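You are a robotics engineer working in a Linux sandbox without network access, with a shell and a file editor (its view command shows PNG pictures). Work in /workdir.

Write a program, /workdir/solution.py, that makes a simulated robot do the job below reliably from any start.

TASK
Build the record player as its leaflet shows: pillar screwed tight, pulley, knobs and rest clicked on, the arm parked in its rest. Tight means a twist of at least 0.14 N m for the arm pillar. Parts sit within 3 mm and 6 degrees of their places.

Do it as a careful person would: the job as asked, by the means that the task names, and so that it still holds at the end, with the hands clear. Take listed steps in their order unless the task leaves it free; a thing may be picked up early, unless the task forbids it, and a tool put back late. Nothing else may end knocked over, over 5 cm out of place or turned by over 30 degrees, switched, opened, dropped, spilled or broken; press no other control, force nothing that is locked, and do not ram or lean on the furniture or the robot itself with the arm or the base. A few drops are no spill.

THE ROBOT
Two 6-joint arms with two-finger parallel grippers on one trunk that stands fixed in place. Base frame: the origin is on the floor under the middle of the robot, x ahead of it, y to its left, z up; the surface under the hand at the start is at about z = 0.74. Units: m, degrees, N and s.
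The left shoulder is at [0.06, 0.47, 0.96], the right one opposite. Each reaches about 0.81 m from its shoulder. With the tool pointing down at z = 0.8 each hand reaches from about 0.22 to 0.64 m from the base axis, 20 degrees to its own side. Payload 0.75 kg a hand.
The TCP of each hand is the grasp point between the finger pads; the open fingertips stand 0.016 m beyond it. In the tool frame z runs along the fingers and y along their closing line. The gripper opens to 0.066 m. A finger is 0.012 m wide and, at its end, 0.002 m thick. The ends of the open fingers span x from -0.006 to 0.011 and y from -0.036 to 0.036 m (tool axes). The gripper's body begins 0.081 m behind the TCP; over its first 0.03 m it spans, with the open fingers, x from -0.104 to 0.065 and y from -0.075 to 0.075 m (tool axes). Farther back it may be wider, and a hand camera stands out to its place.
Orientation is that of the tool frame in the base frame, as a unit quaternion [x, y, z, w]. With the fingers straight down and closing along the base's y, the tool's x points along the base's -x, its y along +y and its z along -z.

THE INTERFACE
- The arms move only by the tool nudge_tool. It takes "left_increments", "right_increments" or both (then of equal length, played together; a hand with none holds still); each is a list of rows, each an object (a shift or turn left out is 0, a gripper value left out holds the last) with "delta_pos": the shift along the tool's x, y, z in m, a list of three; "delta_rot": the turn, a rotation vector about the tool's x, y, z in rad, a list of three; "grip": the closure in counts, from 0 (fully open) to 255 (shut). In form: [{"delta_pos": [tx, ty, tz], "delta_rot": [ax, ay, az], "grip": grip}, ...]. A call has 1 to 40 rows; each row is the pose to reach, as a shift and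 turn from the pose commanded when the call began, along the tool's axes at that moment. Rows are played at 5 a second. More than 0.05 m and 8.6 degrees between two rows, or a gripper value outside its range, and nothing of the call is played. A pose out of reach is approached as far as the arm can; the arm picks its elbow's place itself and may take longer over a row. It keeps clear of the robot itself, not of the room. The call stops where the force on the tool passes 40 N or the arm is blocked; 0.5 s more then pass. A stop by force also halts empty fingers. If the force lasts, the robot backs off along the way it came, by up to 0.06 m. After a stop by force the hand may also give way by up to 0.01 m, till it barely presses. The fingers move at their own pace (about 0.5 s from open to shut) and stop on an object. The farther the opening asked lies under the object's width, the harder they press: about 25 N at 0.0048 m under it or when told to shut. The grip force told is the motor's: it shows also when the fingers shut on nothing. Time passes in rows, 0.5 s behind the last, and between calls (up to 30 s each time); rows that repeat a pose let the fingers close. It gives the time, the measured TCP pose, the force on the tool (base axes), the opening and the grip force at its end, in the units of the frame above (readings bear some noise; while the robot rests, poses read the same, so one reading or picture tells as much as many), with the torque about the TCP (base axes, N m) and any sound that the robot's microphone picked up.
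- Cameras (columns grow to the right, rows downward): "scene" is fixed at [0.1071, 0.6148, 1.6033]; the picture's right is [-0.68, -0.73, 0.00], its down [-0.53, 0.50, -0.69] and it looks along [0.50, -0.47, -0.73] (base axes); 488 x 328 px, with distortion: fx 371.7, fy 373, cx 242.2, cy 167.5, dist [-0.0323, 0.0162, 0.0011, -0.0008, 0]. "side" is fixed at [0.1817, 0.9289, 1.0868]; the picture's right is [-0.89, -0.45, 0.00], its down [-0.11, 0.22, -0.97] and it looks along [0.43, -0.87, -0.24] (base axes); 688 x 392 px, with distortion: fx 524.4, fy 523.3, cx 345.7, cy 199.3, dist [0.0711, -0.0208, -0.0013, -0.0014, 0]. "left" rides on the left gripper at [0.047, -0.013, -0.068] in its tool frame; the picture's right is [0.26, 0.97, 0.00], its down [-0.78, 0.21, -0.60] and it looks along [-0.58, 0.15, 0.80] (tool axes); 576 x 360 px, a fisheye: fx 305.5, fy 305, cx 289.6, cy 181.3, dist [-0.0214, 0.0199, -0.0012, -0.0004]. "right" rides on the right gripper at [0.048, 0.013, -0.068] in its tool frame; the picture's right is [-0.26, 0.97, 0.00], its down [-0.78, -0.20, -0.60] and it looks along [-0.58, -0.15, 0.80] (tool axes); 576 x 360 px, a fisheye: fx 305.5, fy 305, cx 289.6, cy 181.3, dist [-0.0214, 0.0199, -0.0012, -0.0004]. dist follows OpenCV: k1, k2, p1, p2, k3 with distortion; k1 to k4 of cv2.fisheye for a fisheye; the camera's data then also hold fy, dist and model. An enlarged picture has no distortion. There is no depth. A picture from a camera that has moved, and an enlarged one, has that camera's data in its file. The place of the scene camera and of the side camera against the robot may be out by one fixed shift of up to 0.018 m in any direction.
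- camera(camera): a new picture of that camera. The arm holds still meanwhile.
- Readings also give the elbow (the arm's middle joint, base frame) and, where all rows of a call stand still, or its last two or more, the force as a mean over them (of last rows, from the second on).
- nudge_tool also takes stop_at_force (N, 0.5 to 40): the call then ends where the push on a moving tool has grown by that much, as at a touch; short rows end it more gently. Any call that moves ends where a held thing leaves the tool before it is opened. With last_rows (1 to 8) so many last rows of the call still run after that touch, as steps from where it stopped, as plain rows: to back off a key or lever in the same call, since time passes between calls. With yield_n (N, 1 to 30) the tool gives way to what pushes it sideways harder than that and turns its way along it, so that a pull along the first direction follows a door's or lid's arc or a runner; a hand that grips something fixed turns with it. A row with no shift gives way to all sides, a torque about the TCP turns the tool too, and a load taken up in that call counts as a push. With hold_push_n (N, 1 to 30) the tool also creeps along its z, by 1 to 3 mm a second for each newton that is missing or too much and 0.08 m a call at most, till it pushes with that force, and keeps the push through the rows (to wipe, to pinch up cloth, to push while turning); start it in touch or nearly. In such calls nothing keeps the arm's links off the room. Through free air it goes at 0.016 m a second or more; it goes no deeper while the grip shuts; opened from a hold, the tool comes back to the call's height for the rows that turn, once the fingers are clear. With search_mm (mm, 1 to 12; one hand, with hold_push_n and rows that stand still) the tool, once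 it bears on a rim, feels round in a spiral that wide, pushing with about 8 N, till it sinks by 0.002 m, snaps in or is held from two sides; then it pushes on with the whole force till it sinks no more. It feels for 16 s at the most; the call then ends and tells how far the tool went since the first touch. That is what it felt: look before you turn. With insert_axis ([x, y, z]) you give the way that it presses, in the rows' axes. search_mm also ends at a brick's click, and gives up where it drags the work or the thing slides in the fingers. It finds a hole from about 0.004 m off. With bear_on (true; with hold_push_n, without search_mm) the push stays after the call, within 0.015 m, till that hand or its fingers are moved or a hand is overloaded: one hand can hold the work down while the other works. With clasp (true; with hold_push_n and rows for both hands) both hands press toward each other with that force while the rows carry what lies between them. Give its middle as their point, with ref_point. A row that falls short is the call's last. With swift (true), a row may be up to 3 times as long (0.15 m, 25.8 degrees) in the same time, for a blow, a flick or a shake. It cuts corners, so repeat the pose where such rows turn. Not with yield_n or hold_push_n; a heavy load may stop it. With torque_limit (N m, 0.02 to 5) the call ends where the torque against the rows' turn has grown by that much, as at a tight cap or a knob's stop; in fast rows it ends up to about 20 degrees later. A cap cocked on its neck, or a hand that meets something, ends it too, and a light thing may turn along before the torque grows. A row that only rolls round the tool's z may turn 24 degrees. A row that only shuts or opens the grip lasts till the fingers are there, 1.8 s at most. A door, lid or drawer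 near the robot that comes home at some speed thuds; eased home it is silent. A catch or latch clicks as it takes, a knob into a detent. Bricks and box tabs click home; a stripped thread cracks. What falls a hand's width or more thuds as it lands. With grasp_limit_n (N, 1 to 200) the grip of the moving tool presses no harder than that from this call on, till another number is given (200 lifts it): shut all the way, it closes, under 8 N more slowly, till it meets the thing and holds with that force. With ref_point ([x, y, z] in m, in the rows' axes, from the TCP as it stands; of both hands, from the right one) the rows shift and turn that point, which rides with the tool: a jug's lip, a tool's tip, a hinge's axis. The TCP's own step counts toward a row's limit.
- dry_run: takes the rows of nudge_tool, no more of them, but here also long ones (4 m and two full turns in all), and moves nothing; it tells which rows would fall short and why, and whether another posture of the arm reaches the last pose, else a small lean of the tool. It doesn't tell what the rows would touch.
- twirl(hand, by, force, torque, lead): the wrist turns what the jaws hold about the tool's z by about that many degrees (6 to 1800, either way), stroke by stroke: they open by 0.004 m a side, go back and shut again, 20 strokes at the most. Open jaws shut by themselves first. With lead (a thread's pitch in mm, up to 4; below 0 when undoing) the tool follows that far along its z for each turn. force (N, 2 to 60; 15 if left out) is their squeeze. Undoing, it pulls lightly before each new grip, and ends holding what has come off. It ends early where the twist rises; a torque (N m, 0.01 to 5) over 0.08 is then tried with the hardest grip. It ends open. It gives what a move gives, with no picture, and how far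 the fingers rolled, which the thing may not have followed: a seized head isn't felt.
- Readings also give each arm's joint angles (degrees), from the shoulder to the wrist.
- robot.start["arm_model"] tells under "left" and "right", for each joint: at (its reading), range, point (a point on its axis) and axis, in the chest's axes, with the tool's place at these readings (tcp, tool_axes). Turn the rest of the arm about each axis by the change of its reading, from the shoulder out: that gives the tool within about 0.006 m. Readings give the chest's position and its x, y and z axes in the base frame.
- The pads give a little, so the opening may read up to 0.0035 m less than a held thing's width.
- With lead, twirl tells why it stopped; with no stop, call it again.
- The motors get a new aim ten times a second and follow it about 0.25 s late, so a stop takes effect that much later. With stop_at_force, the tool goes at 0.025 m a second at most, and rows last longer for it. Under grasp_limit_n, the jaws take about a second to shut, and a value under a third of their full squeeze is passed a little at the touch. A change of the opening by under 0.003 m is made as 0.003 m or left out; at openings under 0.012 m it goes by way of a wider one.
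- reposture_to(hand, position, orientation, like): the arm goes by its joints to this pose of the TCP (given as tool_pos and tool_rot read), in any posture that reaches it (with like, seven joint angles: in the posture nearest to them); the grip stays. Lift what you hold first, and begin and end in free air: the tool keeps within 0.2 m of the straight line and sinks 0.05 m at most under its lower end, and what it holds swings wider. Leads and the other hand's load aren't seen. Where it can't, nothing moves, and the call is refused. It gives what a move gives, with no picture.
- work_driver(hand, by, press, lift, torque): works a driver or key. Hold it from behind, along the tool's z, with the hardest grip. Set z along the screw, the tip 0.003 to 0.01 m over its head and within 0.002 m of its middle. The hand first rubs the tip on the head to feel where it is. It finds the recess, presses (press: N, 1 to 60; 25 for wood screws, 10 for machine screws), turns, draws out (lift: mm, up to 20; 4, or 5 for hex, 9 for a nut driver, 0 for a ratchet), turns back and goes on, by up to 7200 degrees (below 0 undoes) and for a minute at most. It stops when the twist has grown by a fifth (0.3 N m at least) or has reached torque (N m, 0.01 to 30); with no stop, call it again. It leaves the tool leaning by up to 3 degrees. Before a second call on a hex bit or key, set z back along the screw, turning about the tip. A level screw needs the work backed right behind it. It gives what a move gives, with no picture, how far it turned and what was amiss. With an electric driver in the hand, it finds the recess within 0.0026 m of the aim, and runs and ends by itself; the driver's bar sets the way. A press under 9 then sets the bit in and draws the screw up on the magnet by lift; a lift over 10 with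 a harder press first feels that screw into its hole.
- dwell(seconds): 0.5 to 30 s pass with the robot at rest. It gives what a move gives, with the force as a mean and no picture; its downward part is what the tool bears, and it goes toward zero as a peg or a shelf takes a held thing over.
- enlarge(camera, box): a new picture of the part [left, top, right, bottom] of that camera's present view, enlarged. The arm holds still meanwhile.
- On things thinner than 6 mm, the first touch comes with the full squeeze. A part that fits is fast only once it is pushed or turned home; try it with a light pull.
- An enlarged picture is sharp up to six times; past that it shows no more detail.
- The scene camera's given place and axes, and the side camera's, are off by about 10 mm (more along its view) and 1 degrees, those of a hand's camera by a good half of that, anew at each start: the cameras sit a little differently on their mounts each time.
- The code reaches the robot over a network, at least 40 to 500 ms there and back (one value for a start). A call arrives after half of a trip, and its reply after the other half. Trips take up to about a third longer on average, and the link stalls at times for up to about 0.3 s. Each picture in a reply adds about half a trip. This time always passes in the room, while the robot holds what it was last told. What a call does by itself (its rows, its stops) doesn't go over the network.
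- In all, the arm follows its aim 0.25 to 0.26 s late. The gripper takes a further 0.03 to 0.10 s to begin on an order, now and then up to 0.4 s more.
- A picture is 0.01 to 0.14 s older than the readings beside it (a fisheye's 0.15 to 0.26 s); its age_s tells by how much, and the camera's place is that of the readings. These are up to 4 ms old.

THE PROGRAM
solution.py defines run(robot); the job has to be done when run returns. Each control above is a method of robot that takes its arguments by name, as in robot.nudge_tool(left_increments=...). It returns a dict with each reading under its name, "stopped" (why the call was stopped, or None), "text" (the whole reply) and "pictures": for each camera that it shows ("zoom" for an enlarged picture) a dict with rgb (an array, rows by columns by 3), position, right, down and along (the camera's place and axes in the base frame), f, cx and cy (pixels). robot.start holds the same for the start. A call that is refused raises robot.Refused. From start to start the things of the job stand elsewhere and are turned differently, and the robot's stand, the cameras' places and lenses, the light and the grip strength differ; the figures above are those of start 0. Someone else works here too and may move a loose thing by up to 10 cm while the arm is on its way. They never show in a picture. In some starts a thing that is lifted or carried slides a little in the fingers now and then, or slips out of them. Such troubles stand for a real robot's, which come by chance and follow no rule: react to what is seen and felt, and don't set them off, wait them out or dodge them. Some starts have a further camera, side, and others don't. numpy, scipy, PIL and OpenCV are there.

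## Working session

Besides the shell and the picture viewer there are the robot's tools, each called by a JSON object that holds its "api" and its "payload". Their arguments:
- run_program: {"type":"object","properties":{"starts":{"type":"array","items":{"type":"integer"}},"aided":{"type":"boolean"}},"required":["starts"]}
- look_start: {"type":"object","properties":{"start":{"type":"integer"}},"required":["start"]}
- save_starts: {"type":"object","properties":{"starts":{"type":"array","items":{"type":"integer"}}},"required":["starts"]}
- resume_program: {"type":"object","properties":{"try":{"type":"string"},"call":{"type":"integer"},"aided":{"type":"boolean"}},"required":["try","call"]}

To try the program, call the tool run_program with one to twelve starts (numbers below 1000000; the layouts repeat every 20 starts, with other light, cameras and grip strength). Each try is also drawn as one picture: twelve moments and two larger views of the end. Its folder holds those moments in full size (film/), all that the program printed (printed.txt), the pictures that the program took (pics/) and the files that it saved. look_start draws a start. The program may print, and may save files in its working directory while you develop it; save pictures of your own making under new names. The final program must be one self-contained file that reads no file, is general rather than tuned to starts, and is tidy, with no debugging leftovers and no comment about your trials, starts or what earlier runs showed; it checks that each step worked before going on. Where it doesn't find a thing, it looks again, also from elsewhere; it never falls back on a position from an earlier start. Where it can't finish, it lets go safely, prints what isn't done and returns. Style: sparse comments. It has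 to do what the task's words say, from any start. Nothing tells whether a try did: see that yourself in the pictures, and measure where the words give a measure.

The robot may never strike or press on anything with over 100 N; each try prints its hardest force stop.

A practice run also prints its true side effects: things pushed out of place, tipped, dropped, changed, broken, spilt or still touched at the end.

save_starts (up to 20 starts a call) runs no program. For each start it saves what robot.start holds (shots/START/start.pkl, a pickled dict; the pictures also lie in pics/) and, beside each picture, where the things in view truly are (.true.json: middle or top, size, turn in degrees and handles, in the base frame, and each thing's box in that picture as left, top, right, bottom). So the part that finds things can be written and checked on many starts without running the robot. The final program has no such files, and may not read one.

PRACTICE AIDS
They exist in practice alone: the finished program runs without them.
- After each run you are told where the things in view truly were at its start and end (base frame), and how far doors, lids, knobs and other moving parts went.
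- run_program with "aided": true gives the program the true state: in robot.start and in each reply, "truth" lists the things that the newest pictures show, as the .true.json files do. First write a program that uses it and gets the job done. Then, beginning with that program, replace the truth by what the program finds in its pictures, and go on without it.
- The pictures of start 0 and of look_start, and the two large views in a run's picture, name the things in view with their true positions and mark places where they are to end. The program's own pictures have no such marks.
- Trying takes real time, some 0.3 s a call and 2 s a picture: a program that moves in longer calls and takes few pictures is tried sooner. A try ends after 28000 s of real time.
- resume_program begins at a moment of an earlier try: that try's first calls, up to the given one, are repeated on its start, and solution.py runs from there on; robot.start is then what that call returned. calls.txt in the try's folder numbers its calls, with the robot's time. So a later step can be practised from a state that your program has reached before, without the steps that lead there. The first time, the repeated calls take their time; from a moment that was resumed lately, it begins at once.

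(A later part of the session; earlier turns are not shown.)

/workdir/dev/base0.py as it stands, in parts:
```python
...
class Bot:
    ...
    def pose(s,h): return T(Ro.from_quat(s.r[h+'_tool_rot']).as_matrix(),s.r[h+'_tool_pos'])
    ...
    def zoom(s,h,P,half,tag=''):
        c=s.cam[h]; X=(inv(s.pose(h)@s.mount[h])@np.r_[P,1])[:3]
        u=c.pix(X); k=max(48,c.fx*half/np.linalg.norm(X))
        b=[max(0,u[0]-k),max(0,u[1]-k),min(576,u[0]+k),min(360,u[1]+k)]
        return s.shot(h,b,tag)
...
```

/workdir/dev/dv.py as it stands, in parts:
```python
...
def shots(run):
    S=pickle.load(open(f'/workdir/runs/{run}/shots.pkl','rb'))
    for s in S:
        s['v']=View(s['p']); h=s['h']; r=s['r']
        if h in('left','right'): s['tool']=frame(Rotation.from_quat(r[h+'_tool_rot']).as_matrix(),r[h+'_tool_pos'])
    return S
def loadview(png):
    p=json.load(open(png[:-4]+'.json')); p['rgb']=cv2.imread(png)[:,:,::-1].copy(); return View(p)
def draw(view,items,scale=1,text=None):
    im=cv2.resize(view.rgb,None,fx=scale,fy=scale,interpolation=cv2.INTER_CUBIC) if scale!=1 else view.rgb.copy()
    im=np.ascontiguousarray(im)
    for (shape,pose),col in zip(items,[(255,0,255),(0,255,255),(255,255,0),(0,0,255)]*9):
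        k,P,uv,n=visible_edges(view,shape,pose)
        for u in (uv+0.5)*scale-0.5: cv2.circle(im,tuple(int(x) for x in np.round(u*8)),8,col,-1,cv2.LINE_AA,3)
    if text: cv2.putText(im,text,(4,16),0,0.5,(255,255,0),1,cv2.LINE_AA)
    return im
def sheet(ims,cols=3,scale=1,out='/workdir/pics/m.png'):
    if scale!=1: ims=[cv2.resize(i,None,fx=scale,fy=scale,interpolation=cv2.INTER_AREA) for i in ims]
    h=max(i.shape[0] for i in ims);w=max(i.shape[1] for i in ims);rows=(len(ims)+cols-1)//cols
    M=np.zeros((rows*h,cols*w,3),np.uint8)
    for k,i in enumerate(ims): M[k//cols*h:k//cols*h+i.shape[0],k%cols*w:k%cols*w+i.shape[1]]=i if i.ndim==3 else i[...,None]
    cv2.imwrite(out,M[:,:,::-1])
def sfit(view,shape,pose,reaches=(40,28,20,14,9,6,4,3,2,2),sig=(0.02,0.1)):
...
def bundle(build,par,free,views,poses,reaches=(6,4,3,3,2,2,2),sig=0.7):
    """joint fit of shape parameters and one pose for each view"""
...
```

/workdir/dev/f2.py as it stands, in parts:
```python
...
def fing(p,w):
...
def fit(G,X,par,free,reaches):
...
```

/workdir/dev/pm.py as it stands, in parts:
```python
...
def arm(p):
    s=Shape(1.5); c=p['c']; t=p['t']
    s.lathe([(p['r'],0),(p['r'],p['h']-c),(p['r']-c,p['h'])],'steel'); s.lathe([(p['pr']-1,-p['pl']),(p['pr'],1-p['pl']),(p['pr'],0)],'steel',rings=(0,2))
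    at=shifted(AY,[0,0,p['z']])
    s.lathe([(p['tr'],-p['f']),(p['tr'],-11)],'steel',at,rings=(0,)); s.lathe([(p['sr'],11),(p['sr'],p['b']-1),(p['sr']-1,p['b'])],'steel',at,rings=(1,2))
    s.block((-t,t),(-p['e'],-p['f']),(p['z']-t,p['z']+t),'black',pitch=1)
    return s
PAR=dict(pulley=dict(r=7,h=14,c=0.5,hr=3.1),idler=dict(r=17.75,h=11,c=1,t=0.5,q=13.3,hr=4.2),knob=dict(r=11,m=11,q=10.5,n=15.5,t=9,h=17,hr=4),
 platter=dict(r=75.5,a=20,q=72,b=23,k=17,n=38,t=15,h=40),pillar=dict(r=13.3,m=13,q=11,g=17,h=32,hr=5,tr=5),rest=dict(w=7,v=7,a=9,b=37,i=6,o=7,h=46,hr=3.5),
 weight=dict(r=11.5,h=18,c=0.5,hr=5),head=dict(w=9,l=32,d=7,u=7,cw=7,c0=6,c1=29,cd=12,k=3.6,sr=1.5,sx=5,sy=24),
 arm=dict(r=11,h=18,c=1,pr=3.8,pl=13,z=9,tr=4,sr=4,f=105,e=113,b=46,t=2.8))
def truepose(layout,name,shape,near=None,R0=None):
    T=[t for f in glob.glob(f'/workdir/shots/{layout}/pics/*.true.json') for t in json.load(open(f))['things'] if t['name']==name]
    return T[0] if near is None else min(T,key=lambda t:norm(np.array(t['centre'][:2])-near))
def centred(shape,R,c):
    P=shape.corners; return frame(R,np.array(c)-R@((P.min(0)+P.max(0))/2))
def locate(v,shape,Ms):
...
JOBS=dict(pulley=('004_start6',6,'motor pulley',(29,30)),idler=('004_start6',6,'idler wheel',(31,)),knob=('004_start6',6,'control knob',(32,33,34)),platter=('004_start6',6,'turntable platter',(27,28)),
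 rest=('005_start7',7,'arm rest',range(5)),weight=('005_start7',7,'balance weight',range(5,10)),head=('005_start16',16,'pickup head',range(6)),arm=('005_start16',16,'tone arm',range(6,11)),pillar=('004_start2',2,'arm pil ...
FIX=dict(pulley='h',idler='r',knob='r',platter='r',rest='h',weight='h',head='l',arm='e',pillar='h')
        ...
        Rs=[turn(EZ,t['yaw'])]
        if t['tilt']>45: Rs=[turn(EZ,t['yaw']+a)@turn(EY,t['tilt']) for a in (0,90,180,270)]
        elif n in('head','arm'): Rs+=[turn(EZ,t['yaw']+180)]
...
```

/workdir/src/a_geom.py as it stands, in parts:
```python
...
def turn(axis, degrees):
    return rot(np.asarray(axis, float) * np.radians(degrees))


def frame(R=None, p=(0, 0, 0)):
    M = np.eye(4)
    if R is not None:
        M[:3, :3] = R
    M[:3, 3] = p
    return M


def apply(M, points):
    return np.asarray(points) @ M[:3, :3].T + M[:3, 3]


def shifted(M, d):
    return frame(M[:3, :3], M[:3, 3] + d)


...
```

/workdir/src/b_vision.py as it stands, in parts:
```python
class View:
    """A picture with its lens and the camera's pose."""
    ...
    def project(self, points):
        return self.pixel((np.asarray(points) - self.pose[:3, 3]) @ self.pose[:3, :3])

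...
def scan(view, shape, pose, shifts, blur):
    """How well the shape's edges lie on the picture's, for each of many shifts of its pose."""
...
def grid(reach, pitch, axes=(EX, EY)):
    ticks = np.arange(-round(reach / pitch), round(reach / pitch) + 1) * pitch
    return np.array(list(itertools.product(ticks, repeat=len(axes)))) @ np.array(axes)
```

View /workdir/pics/m.png

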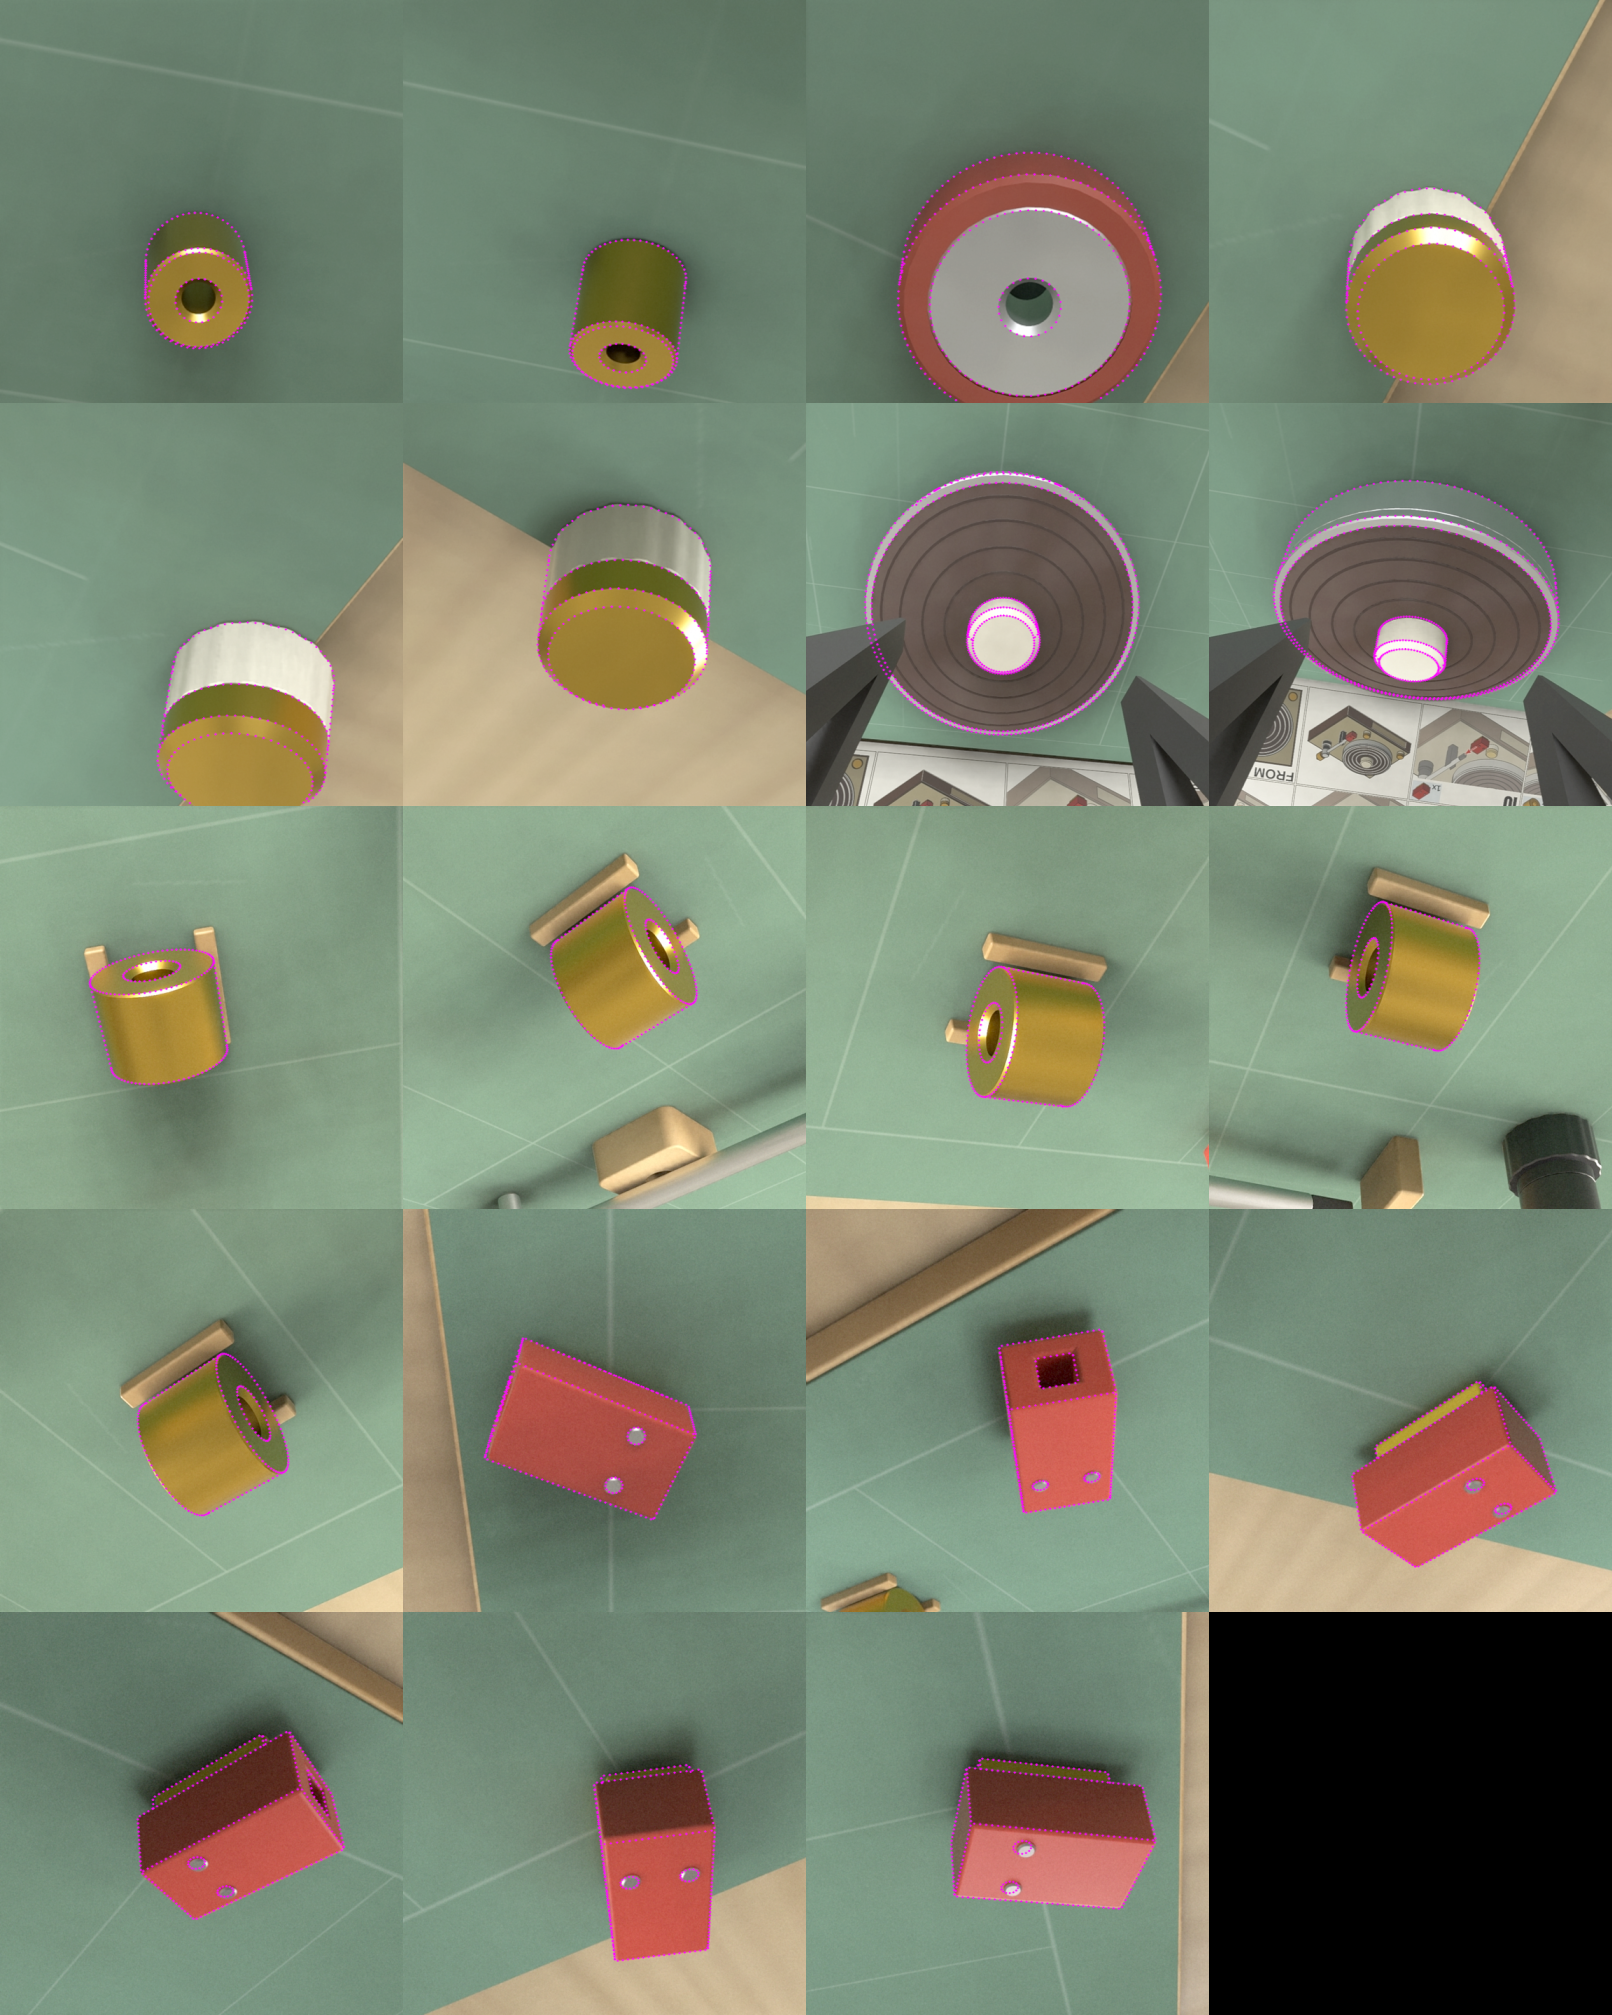

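```bash
cd /workdir/dev; time python3 pm.py rest pillar arm
```

```text
rest [0.25, 0.57, 0.34, 0.28, 0.38]
w=6.92(0.02) v=6.92(0.02) a=8.64(0.03) b=36.52(0.02) i=6.53(0.03) o=6.53(0.03) hr=3.12(0.05)
pillar [0.2, 0.23, 0.29, 0.22, 0.23]
r=13.44(0.03) m=13.03(0.03) q=11.10(0.03) g=17.50(0.03) hr=5.19(0.04) tr=4.69(0.44)
arm [0.65, 0.59, 0.43, 0.55, 0.55]
r=11.69(0.04) h=19.16(0.11) c=-0.00(0.03) pr=4.13(0.17) pl=12.95(0.26) z=9.36(0.10) tr=4.09(0.02) sr=3.97(0.04) f=104.75(0.15) b=42.39(0.13) t=2.96(0.04)
real	0m11.528s
user	0m11.538s
sys	0m0.820s
```

View /workdir/pics/m.png

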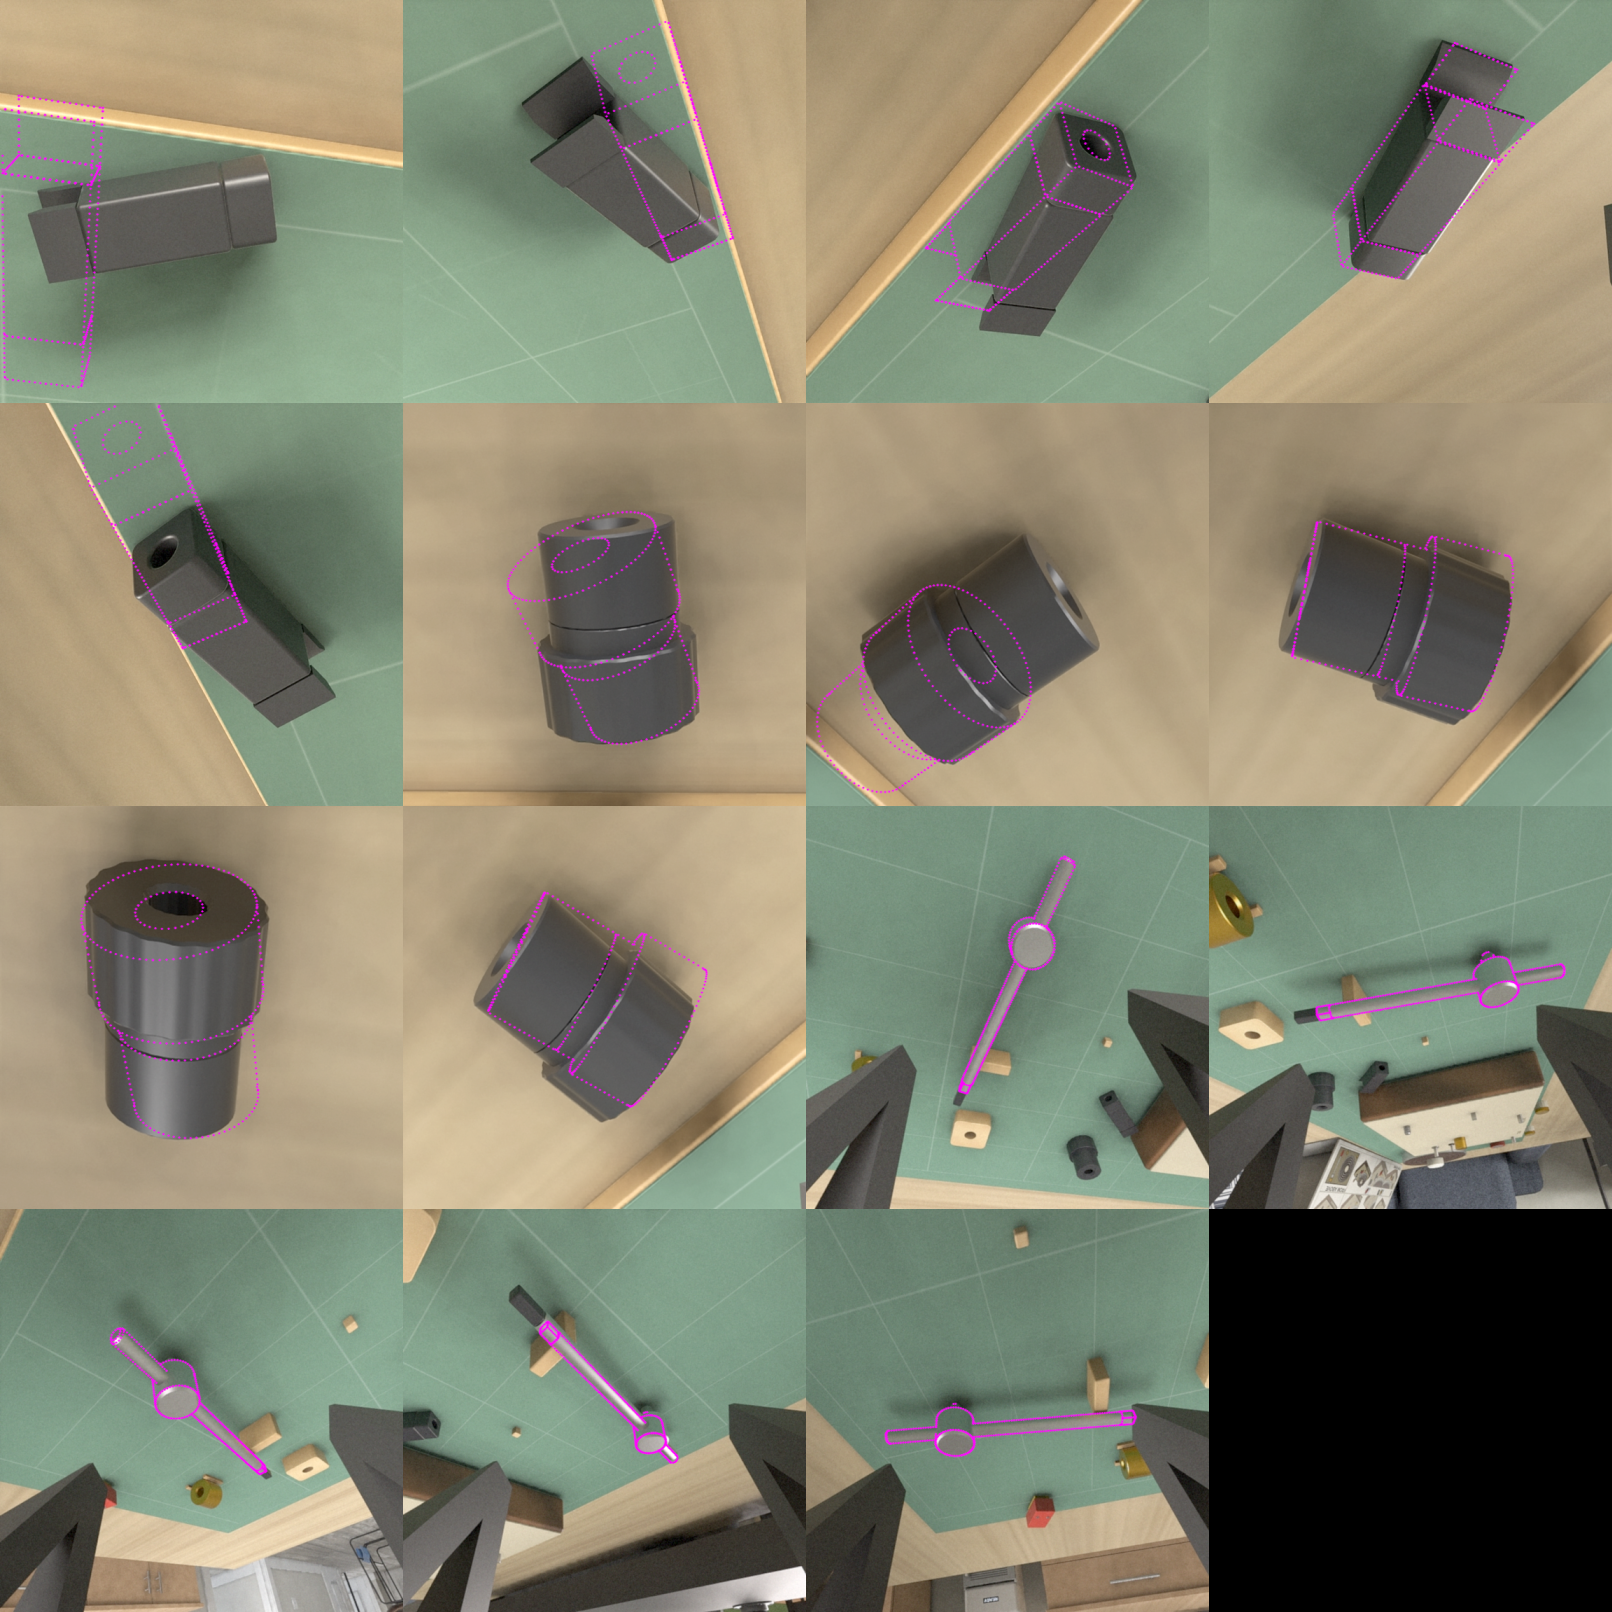

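```bash
cd /workdir/dev; python3 - <<'E'
s=open('pm.py').read()
s=s.replace("""Rs=[turn(EZ,t['yaw']+a)@turn(EY,t['tilt']) for a in (0,90,180,270)]""","""Rs=[turn(EZ,a)@turn(EY,t['tilt']) for a in ({'rest':(-20,-10,0,10,20,160,170,180,190,200),'pillar':(170,180,190,200,210,220)}.get(n,(0,90,180,270))+np.array(0))+{'rest':t['yaw']}.get(n,0)]""")
s=s.replace("arm=dict(r=11,h=18,c=1,pr=3.8,pl=13,z=9,tr=4,sr=4,f=105,e=113,b=46,t=2.8)","arm=dict(r=11,h=18.3,c=1,pr=3.8,pl=12.5,z=9,tr=3.9,sr=3.8,f=106.5,e=119,b=40,t=2.6)")
s=s.replace("rest=dict(w=7,v=7,a=9,b=37,i=6,o=7,h=46,hr=3.5)","rest=dict(w=7,v=7,a=9,b=37,i=6.4,o=7,h=46,hr=3.3)")
open('pm.py','w').write(s)
E
python3 - <<'E'
from pm import *
for n,run in(('pillar','004_start2'),('rest','005_start7')):
    build=globals()[n]; sh=build(PAR[n]); t=truepose(JOBS[n][1],JOBS[n][2],sh)
    V=[loadview(f) for f in sorted(glob.glob('../runs/004_start2/pics/*zoom.png'))] if n=='pillar' else [s['v'] for s in shots(run)]
    V=V[:5]; sc=[]
    for a in range(0,360,10):
        M=centred(sh,turn(EZ,a)@turn(EY,t['tilt']),t['centre']); tot=0
        for v in V:
            d=norm(M[:3,3]-v.pose[:3,3]); g=grid(0.028,6*d/v.focal[0],v.pose[:3,:2].T)
            tot+=max(scan(v,sh,shifted(M,(M[:3,3]-v.pose[:3,3])*k),g,6).max() for k in(-0.1,-0.05,0,0.05))
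        sc.append(tot)
    a=np.argmax(sc)*10; print(n,a,t,np.round(sc,2))
    r=[locate(v,sh,[centred(sh,turn(EZ,a+k)@turn(EY,t['tilt']),t['centre']) for k in(-5,0,5)]) for v in V]; print([round(x[1],2) for x in r])
    par,P=bundle(build,PAR[n],[k for k in PAR[n] if k!=FIX[n]],V,[x[0] for x in r],reaches=(10,8,6,6,4,4,3,3,2),sig=0.5)
    pickle.dump((par,P),open(f'pm_{n}.pkl','wb'))
    sheet([(255*(draw(v,[(build(par),M)])/255.)**0.7).astype(np.uint8) for v,M in zip(V,P)],5,0.6,f'/workdir/pics/{n}.png')
E
python3 pm.py arm; cd ..; python3 - <<'E'
import cv2,numpy as np
a=[cv2.imread(f'pics/{n}.png') for n in('pillar','rest','m')]
w=max(i.shape[1] for i in a); cv2.imwrite('pics/m.png',np.vstack([np.pad(i,((0,0),(0,w-i.shape[1]),(0,0))) for i in a]))
E
```

```text
pillar 180 {'name': 'arm pillar', 'centre': [0.38, -0.387, 0.752], 'size': [0.027, 0.027, 0.032], 'yaw': 112.0, 'tilt': 97, 'foot_top_z': [0.733, 0.772], 'box': [482, 180, 497, 192]} [2.09 2.06 1.74 1.37 1.13 0.94 0.94 1.08 1.62 1.87 1.72 1.4  1.11 0.86 0.99 1.15 1.31 1.84 3.71 3.68 1.98 1.42 1.06 0.9  0.9  1.05 1.36 1.9  2.06 1.64 1.29 1.1  1.1
 1.28 1.6  1.87]
[0.45, 0.5, 0.53, 0.47, 0.53]
r=13.54(0.01) m=13.45(0.01) q=11.05(0.01) g=17.93(0.01) hr=4.41(0.05) tr=5.41(0.00)
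rest 290 {'name': 'arm rest', 'centre': [0.385, -0.278, 0.757], 'size': [0.014, 0.014, 0.046], 'yaw': 96.0, 'tilt': 90, 'foot_top_z': [0.75, 0.764], 'box': [438, 184, 445, 196]} [1.28 1.61 1.47 1.35 0.86 0.66 0.71 0.83 1.03 1.77 2.35 3.13 2.73 1.29 0.82 0.65 0.68 0.88 1.33 1.61 1.38 1.27 0.74 0.62 0.64 0.85 0.99 1.8  2.63 3.39 3.05 1.41 0.91
 0.66 0.7  0.73]
[0.64, 0.61, 0.6, 0.6, 0.64]
w=6.74(0.01) v=7.22(0.01) a=8.87(0.02) b=36.79(0.02) i=6.73(0.02) o=6.73(0.02) hr=3.27(0.03)
arm [0.62, 0.48, 0.61, 0.43, 0.57]
r=11.88(0.04) h=20.46(0.12) c=0.02(0.04) pr=3.75(0.25) pl=13.38(0.34) z=10.52(0.10) tr=4.38(0.02) sr=4.46(0.03) f=106.02(0.17) b=43.20(0.15) t=3.10(0.03)
```

View /workdir/pics/m.png

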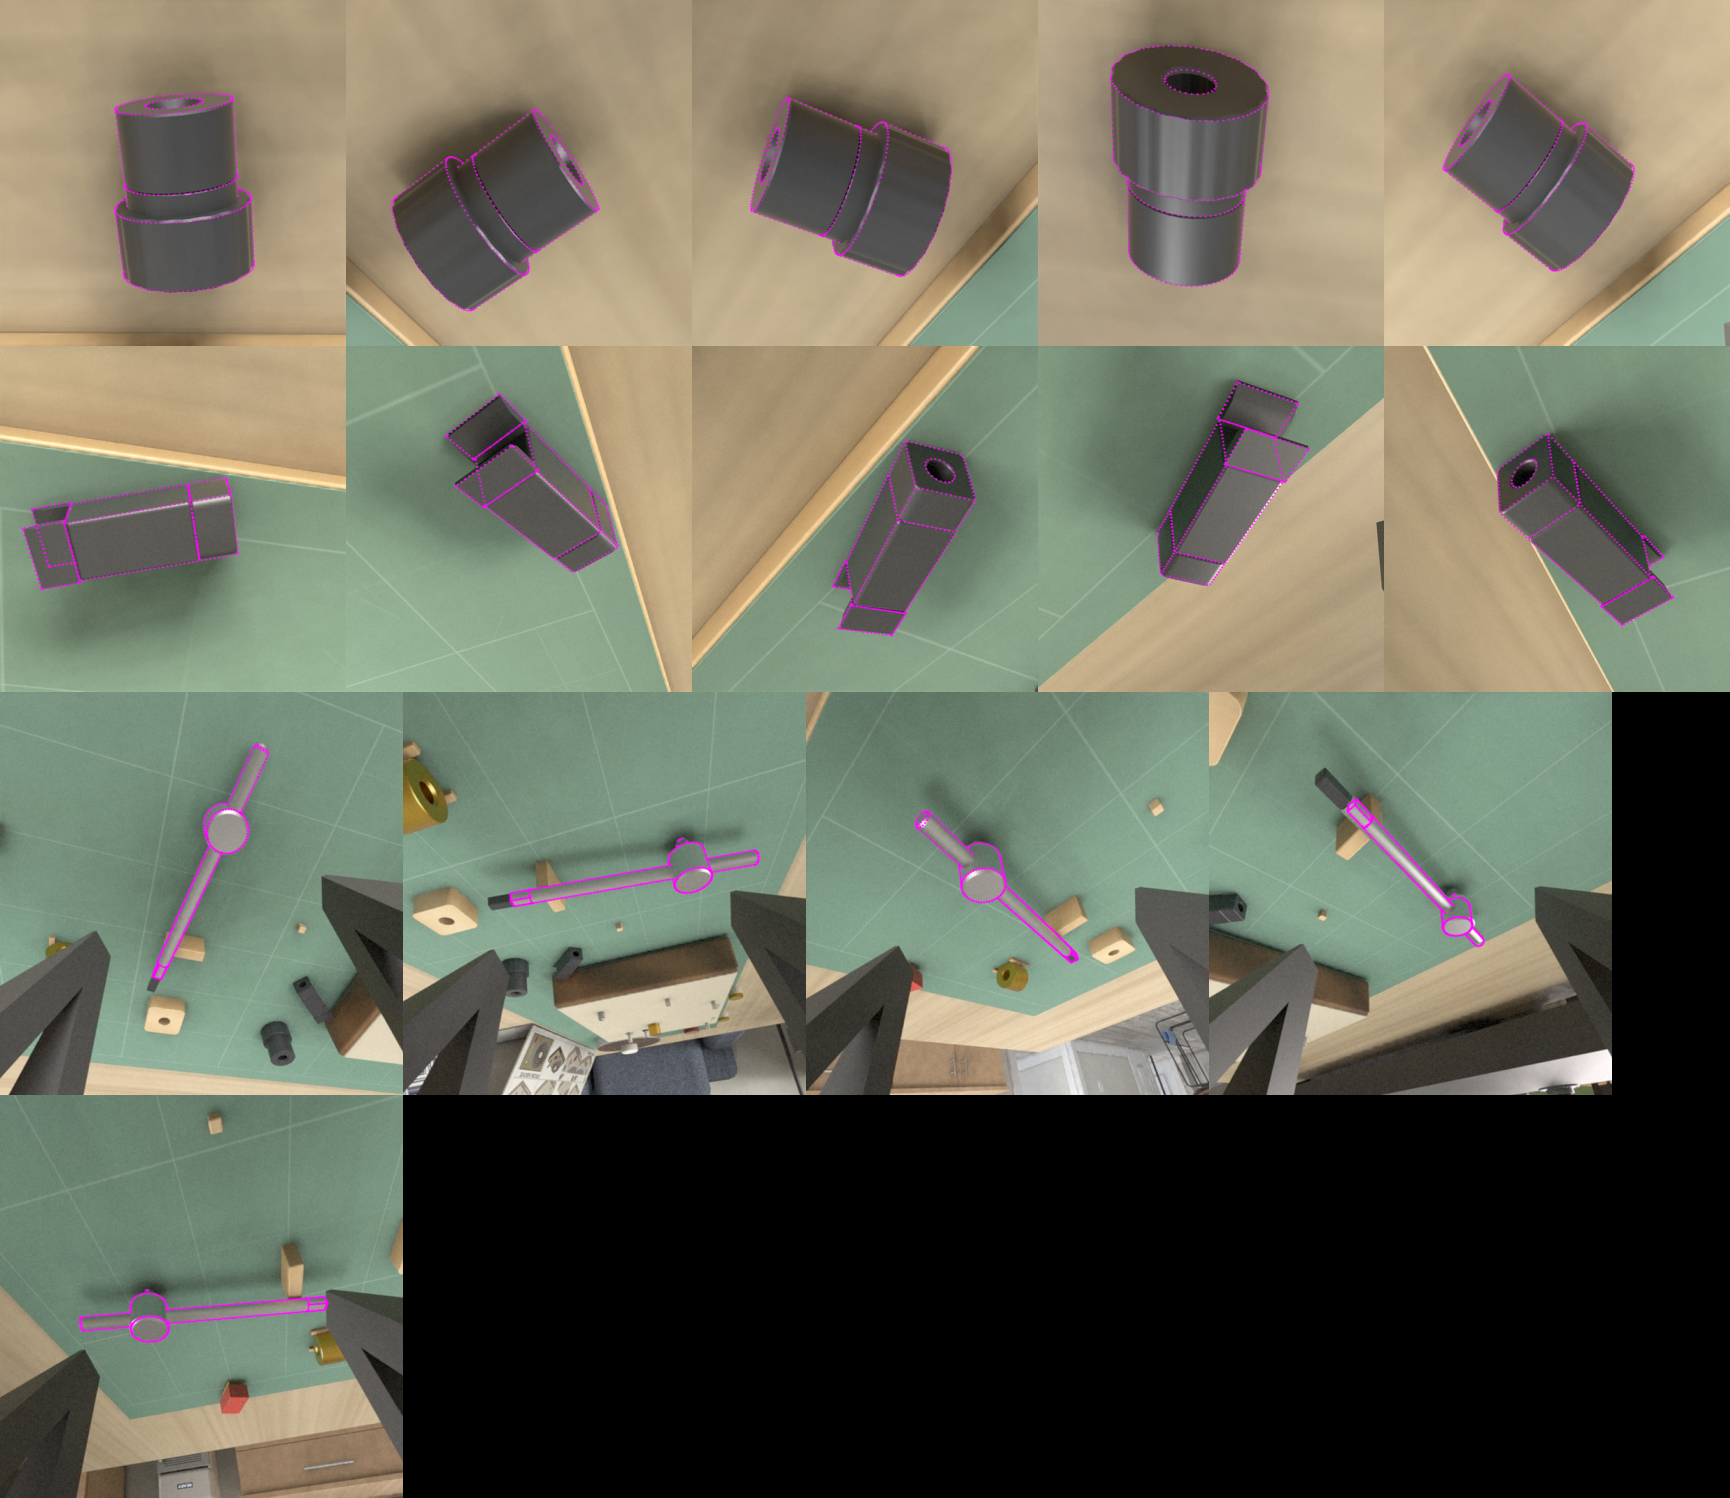

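```bash
cd /workdir/dev; python3 - <<'E'
from pm import *
par,P=pickle.load(open('pm_arm.pkl','rb'))
S=shots('005_start16'); V=[S[i]['v'] for i in range(6,11)]
k=11/par['r']
P=[frame(M[:3,:3],v.pose[:3,3]+(M[:3,3]-v.pose[:3,3])*k) for M,v in zip(P,V)]
p=dict(r=11,h=19,c=0.6,pr=3.7,pl=12.3,z=9.7,tr=4.05,sr=4.1,f=109,e=121,b=40,t=2.7)
P=[sfit(v,arm(p),M,reaches=(6,4,3,2))[0] for v,M in zip(V,P)]
S=shots('005_start11'); t=truepose(11,'tone arm',None); sh=arm(p)
for i in range(5):
    v=S[i]['v']; Rs=[turn(EZ,a)@turn(EY,b)@turn(EX,c) for a in range(0,360,10) for b in(90,-90) for c in (0,)]
    sc=[scan(v,sh,centred(sh,R,t['centre']),grid(0.03,0.003),8).max() for R in Rs]; R=Rs[np.argmax(sc)]
    r=locate(v,sh,[centred(sh,turn(EZ,a)@R,t['centre']) for a in(-4,0,4)]); print(i,np.argmax(sc),r[1]); V.append(v);P.append(r[0])
par,P=bundle(arm,p,[k for k in p if k!='r'],V,P,reaches=(6,4,4,3,3,2,2),sig=0.5)
pickle.dump((par,P),open('pm_arm2.pkl','wb'))
ims=[]
for v,M in zip(V,P):
    im=draw(v,[(arm(par),M)],1.5); c=(v.project(apply(M,[0,-0.04,0.01]))*1.5).astype(int).clip(250,614); ims.append(im[c[1]-250:c[1]+250,c[0]-250:c[0]+250])
sheet(ims,4,0.9)
E
```

```text
0 51 0.7931031507481838
1 53 0.506753048309311
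2 1 0.40141881311465166
3 50 0.29218540530414205
4 49 0.6513987515177833
h=18.00(0.08) c=0.02(0.03) pr=3.71(0.05) pl=12.23(0.12) z=9.21(0.06) tr=3.95(0.02) sr=4.06(0.00) f=106.41(0.21) e=119.36(0.24) b=39.65(0.09) t=2.69(0.02)
```

View /workdir/pics/m.png

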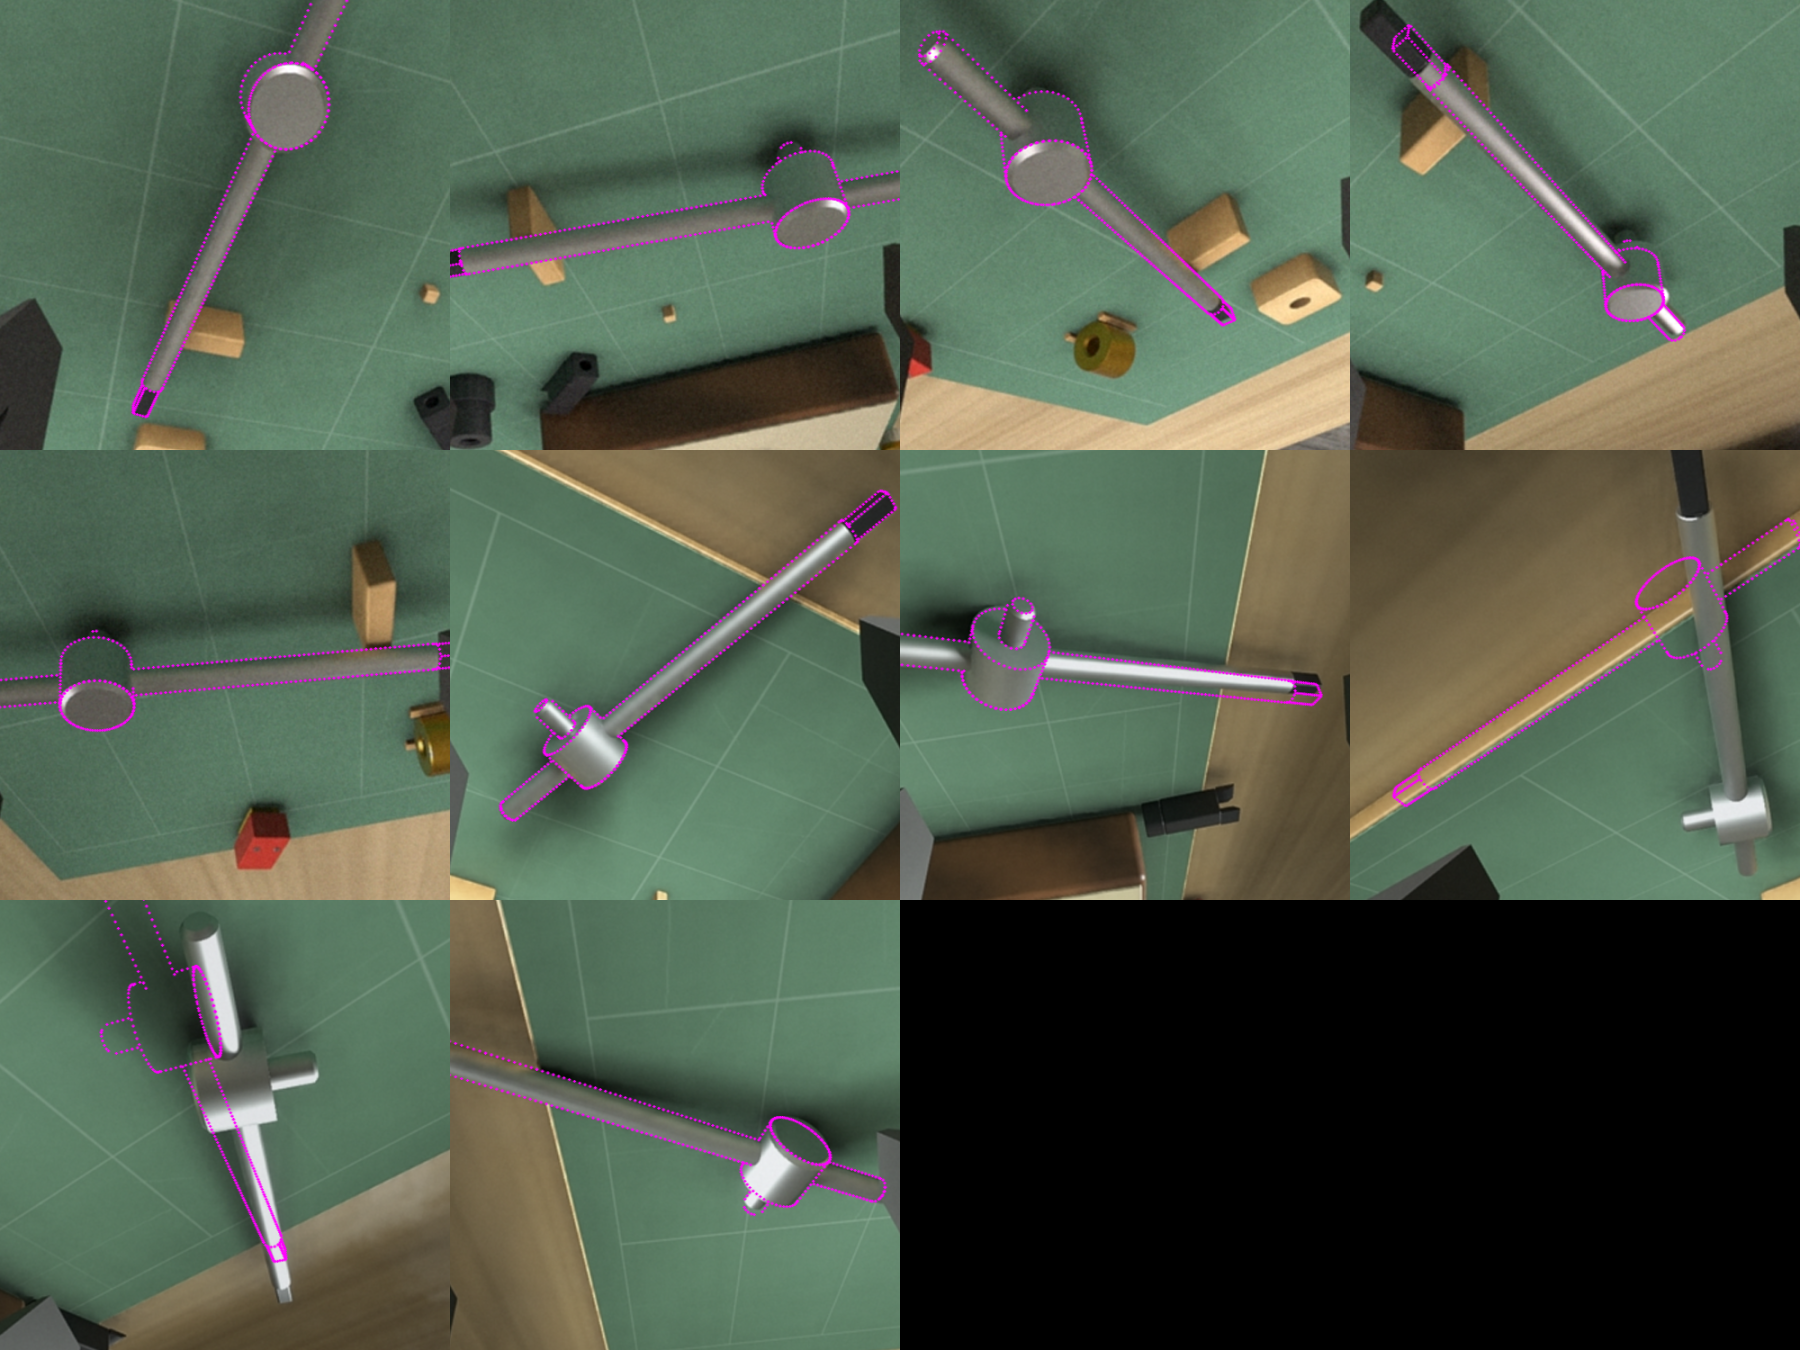

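```bash
cd /workdir/dev; cat > f3.py <<'E'
from f2 import *
X,par=pickle.load(open('f2.pkl','rb')); par['wb']=0.35; par['wz']=-3.6; par['wx']=4.3
X,par=fit(G,X,par,list(par),(6,4,3,3,2,2)); print({k:round(float(v),3) for k,v in par.items()})
G2=[];X2=[];sh=fing(par,66)
for i in range(20):
    s=pickle.load(open(f'../shots/{i}/start.pkl','rb'))
    for h in('left','right'):
        v=View(s['pictures'][h]); v.pose=inv(frame(Rotation.from_quat(s[h+'_tool_rot']).as_matrix(),s[h+'_tool_pos']))@v.told; v.w=s[h+'_width']*1000
        sh=fing(par,v.w); g=grid(0.012,0.001,(EX,EY,EZ)); sc=scan(v,sh,np.eye(4),g,2); x=np.r_[g[sc.argmax()],0,0,0]
        x=fit([[v]],[x],par,[],(4,3,2,1.5,1.5))[0][0]; G2.append([v]);X2.append(x)
X2=np.array(X2); C=np.array([x[:3]+np.cross(x[3:],g[0].pose[:3,3]) for x,g in zip(X2,G2)])*1000
print(np.c_[C,np.degrees(X2[:,3:])][:12]); print(C.mean(0),C.std(0),np.abs(C-C.mean(0)).max(0),norm(C-C.mean(0),axis=1).round(1),np.degrees(X2[:,3:]).mean(0),np.degrees(X2[:,3:]).std(0))
X3,par=fit(G+G2,list(X)+list(X2),par,list(par),(2,1.5,1.5)); print({k:round(float(v),3) for k,v in par.items()})
X2=np.array(X3[2:]); C=np.array([x[:3]+np.cross(x[3:],g[0].pose[:3,3]) for x,g in zip(X2,G2)])*1000;print(C.mean(0),C.std(0),np.degrees(X2[:,3:]).mean(0),np.degrees(X2[:,3:]).std(0))
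for k,h in enumerate(('left','right')):
    Ms=np.array([g[0].pose for g in G2[k::2]]); print(h,Ms[:,:3,3].mean(0)*1000,Ms[:,:3,3].std(0)*1000,Rotation.from_matrix(Ms[:,:3,:3]).mean().as_rotvec())
E
time python3 f3.py
```

```text
{'xa': 10.938, 'za': 14.52, 'xb': 0.903, 'zb': 14.66, 'y0': -0.073, 'ky': 0.096, 'ka': 0.178, 'kb': 0.365, 'yo': 1.713, 'ko': 0.427, 'kao': 0.187, 'wx': 4.474, 'wz': -3.076, 'wa': 0.183, 'wb': 0.366}
[[-5.605 -1.78   3.114  0.078 -0.614 -0.266]
 [ 3.844  3.368 -4.715  0.351 -0.735 -0.53 ]
 [-1.885 -2.717 -1.706  0.704  0.027 -0.035]
 [-0.899 -1.709  1.333  0.786 -1.213 -0.322]
 [-6.814 -1.174  6.27   0.076 -0.658 -0.52 ]
 [-4.267 -0.957  6.468  0.192 -0.485 -0.128]
 [-2.221  3.652  3.929  0.277 -0.383  0.366]
 [ 0.847  2.47   1.678 -0.11  -0.134  1.036]
 [ 0.258  3.289 -0.71  -0.264 -0.951  0.117]
 [ 2.603  1.222 -7.502  0.668 -1.2    0.2  ]
 [-3.131  3.554  4.447 -0.685 -0.818  0.29 ]
 [-1.791  0.507  1.025  0.34  -0.988 -0.564]]
[-1.474  0.452  1.817] [4.122 2.961 5.294] [ 9.11   8.177 15.407] [ 4.9  8.9  4.8  2.3  7.1  5.6  3.9  3.1  4.2 10.2  4.4  0.9  7.9  5.6 12.4  6.9  4.3  8.9  7.2 13.2  5.3  4.1  6.   3.7  5.  10.5  8.3  4.9  6.4 16.4  2.8  7.1  3.
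  6.4  7.8  8.1  2.6 12.3  5.4 10. ] [ 0.127 -0.646  0.095] [0.393 0.345 0.405]
{'xa': 8.526, 'za': 16.691, 'xb': -1.419, 'zb': 16.698, 'y0': 0.383, 'ky': 0.078, 'ka': 0.202, 'kb': 0.323, 'yo': 2.084, 'ko': 0.368, 'kao': 0.218, 'wx': 2.64, 'wz': -1.698, 'wa': 0.207, 'wb': 0.334}
[-0.287  0.483  0.151] [3.992 2.96  5.343] [ 0.135 -0.108  0.105] [0.561 0.393 0.379]
left [ 47.526 -12.775 -68.462] [0.558 0.602 0.137] [-0.543 -0.418  1.264]
right [ 47.682  12.512 -68.166] [0.449 0.41  0.341] [-0.448 -0.583  1.76 ]
real	1m3.235s
user	1m27.008s
sys	0m1.753s
```

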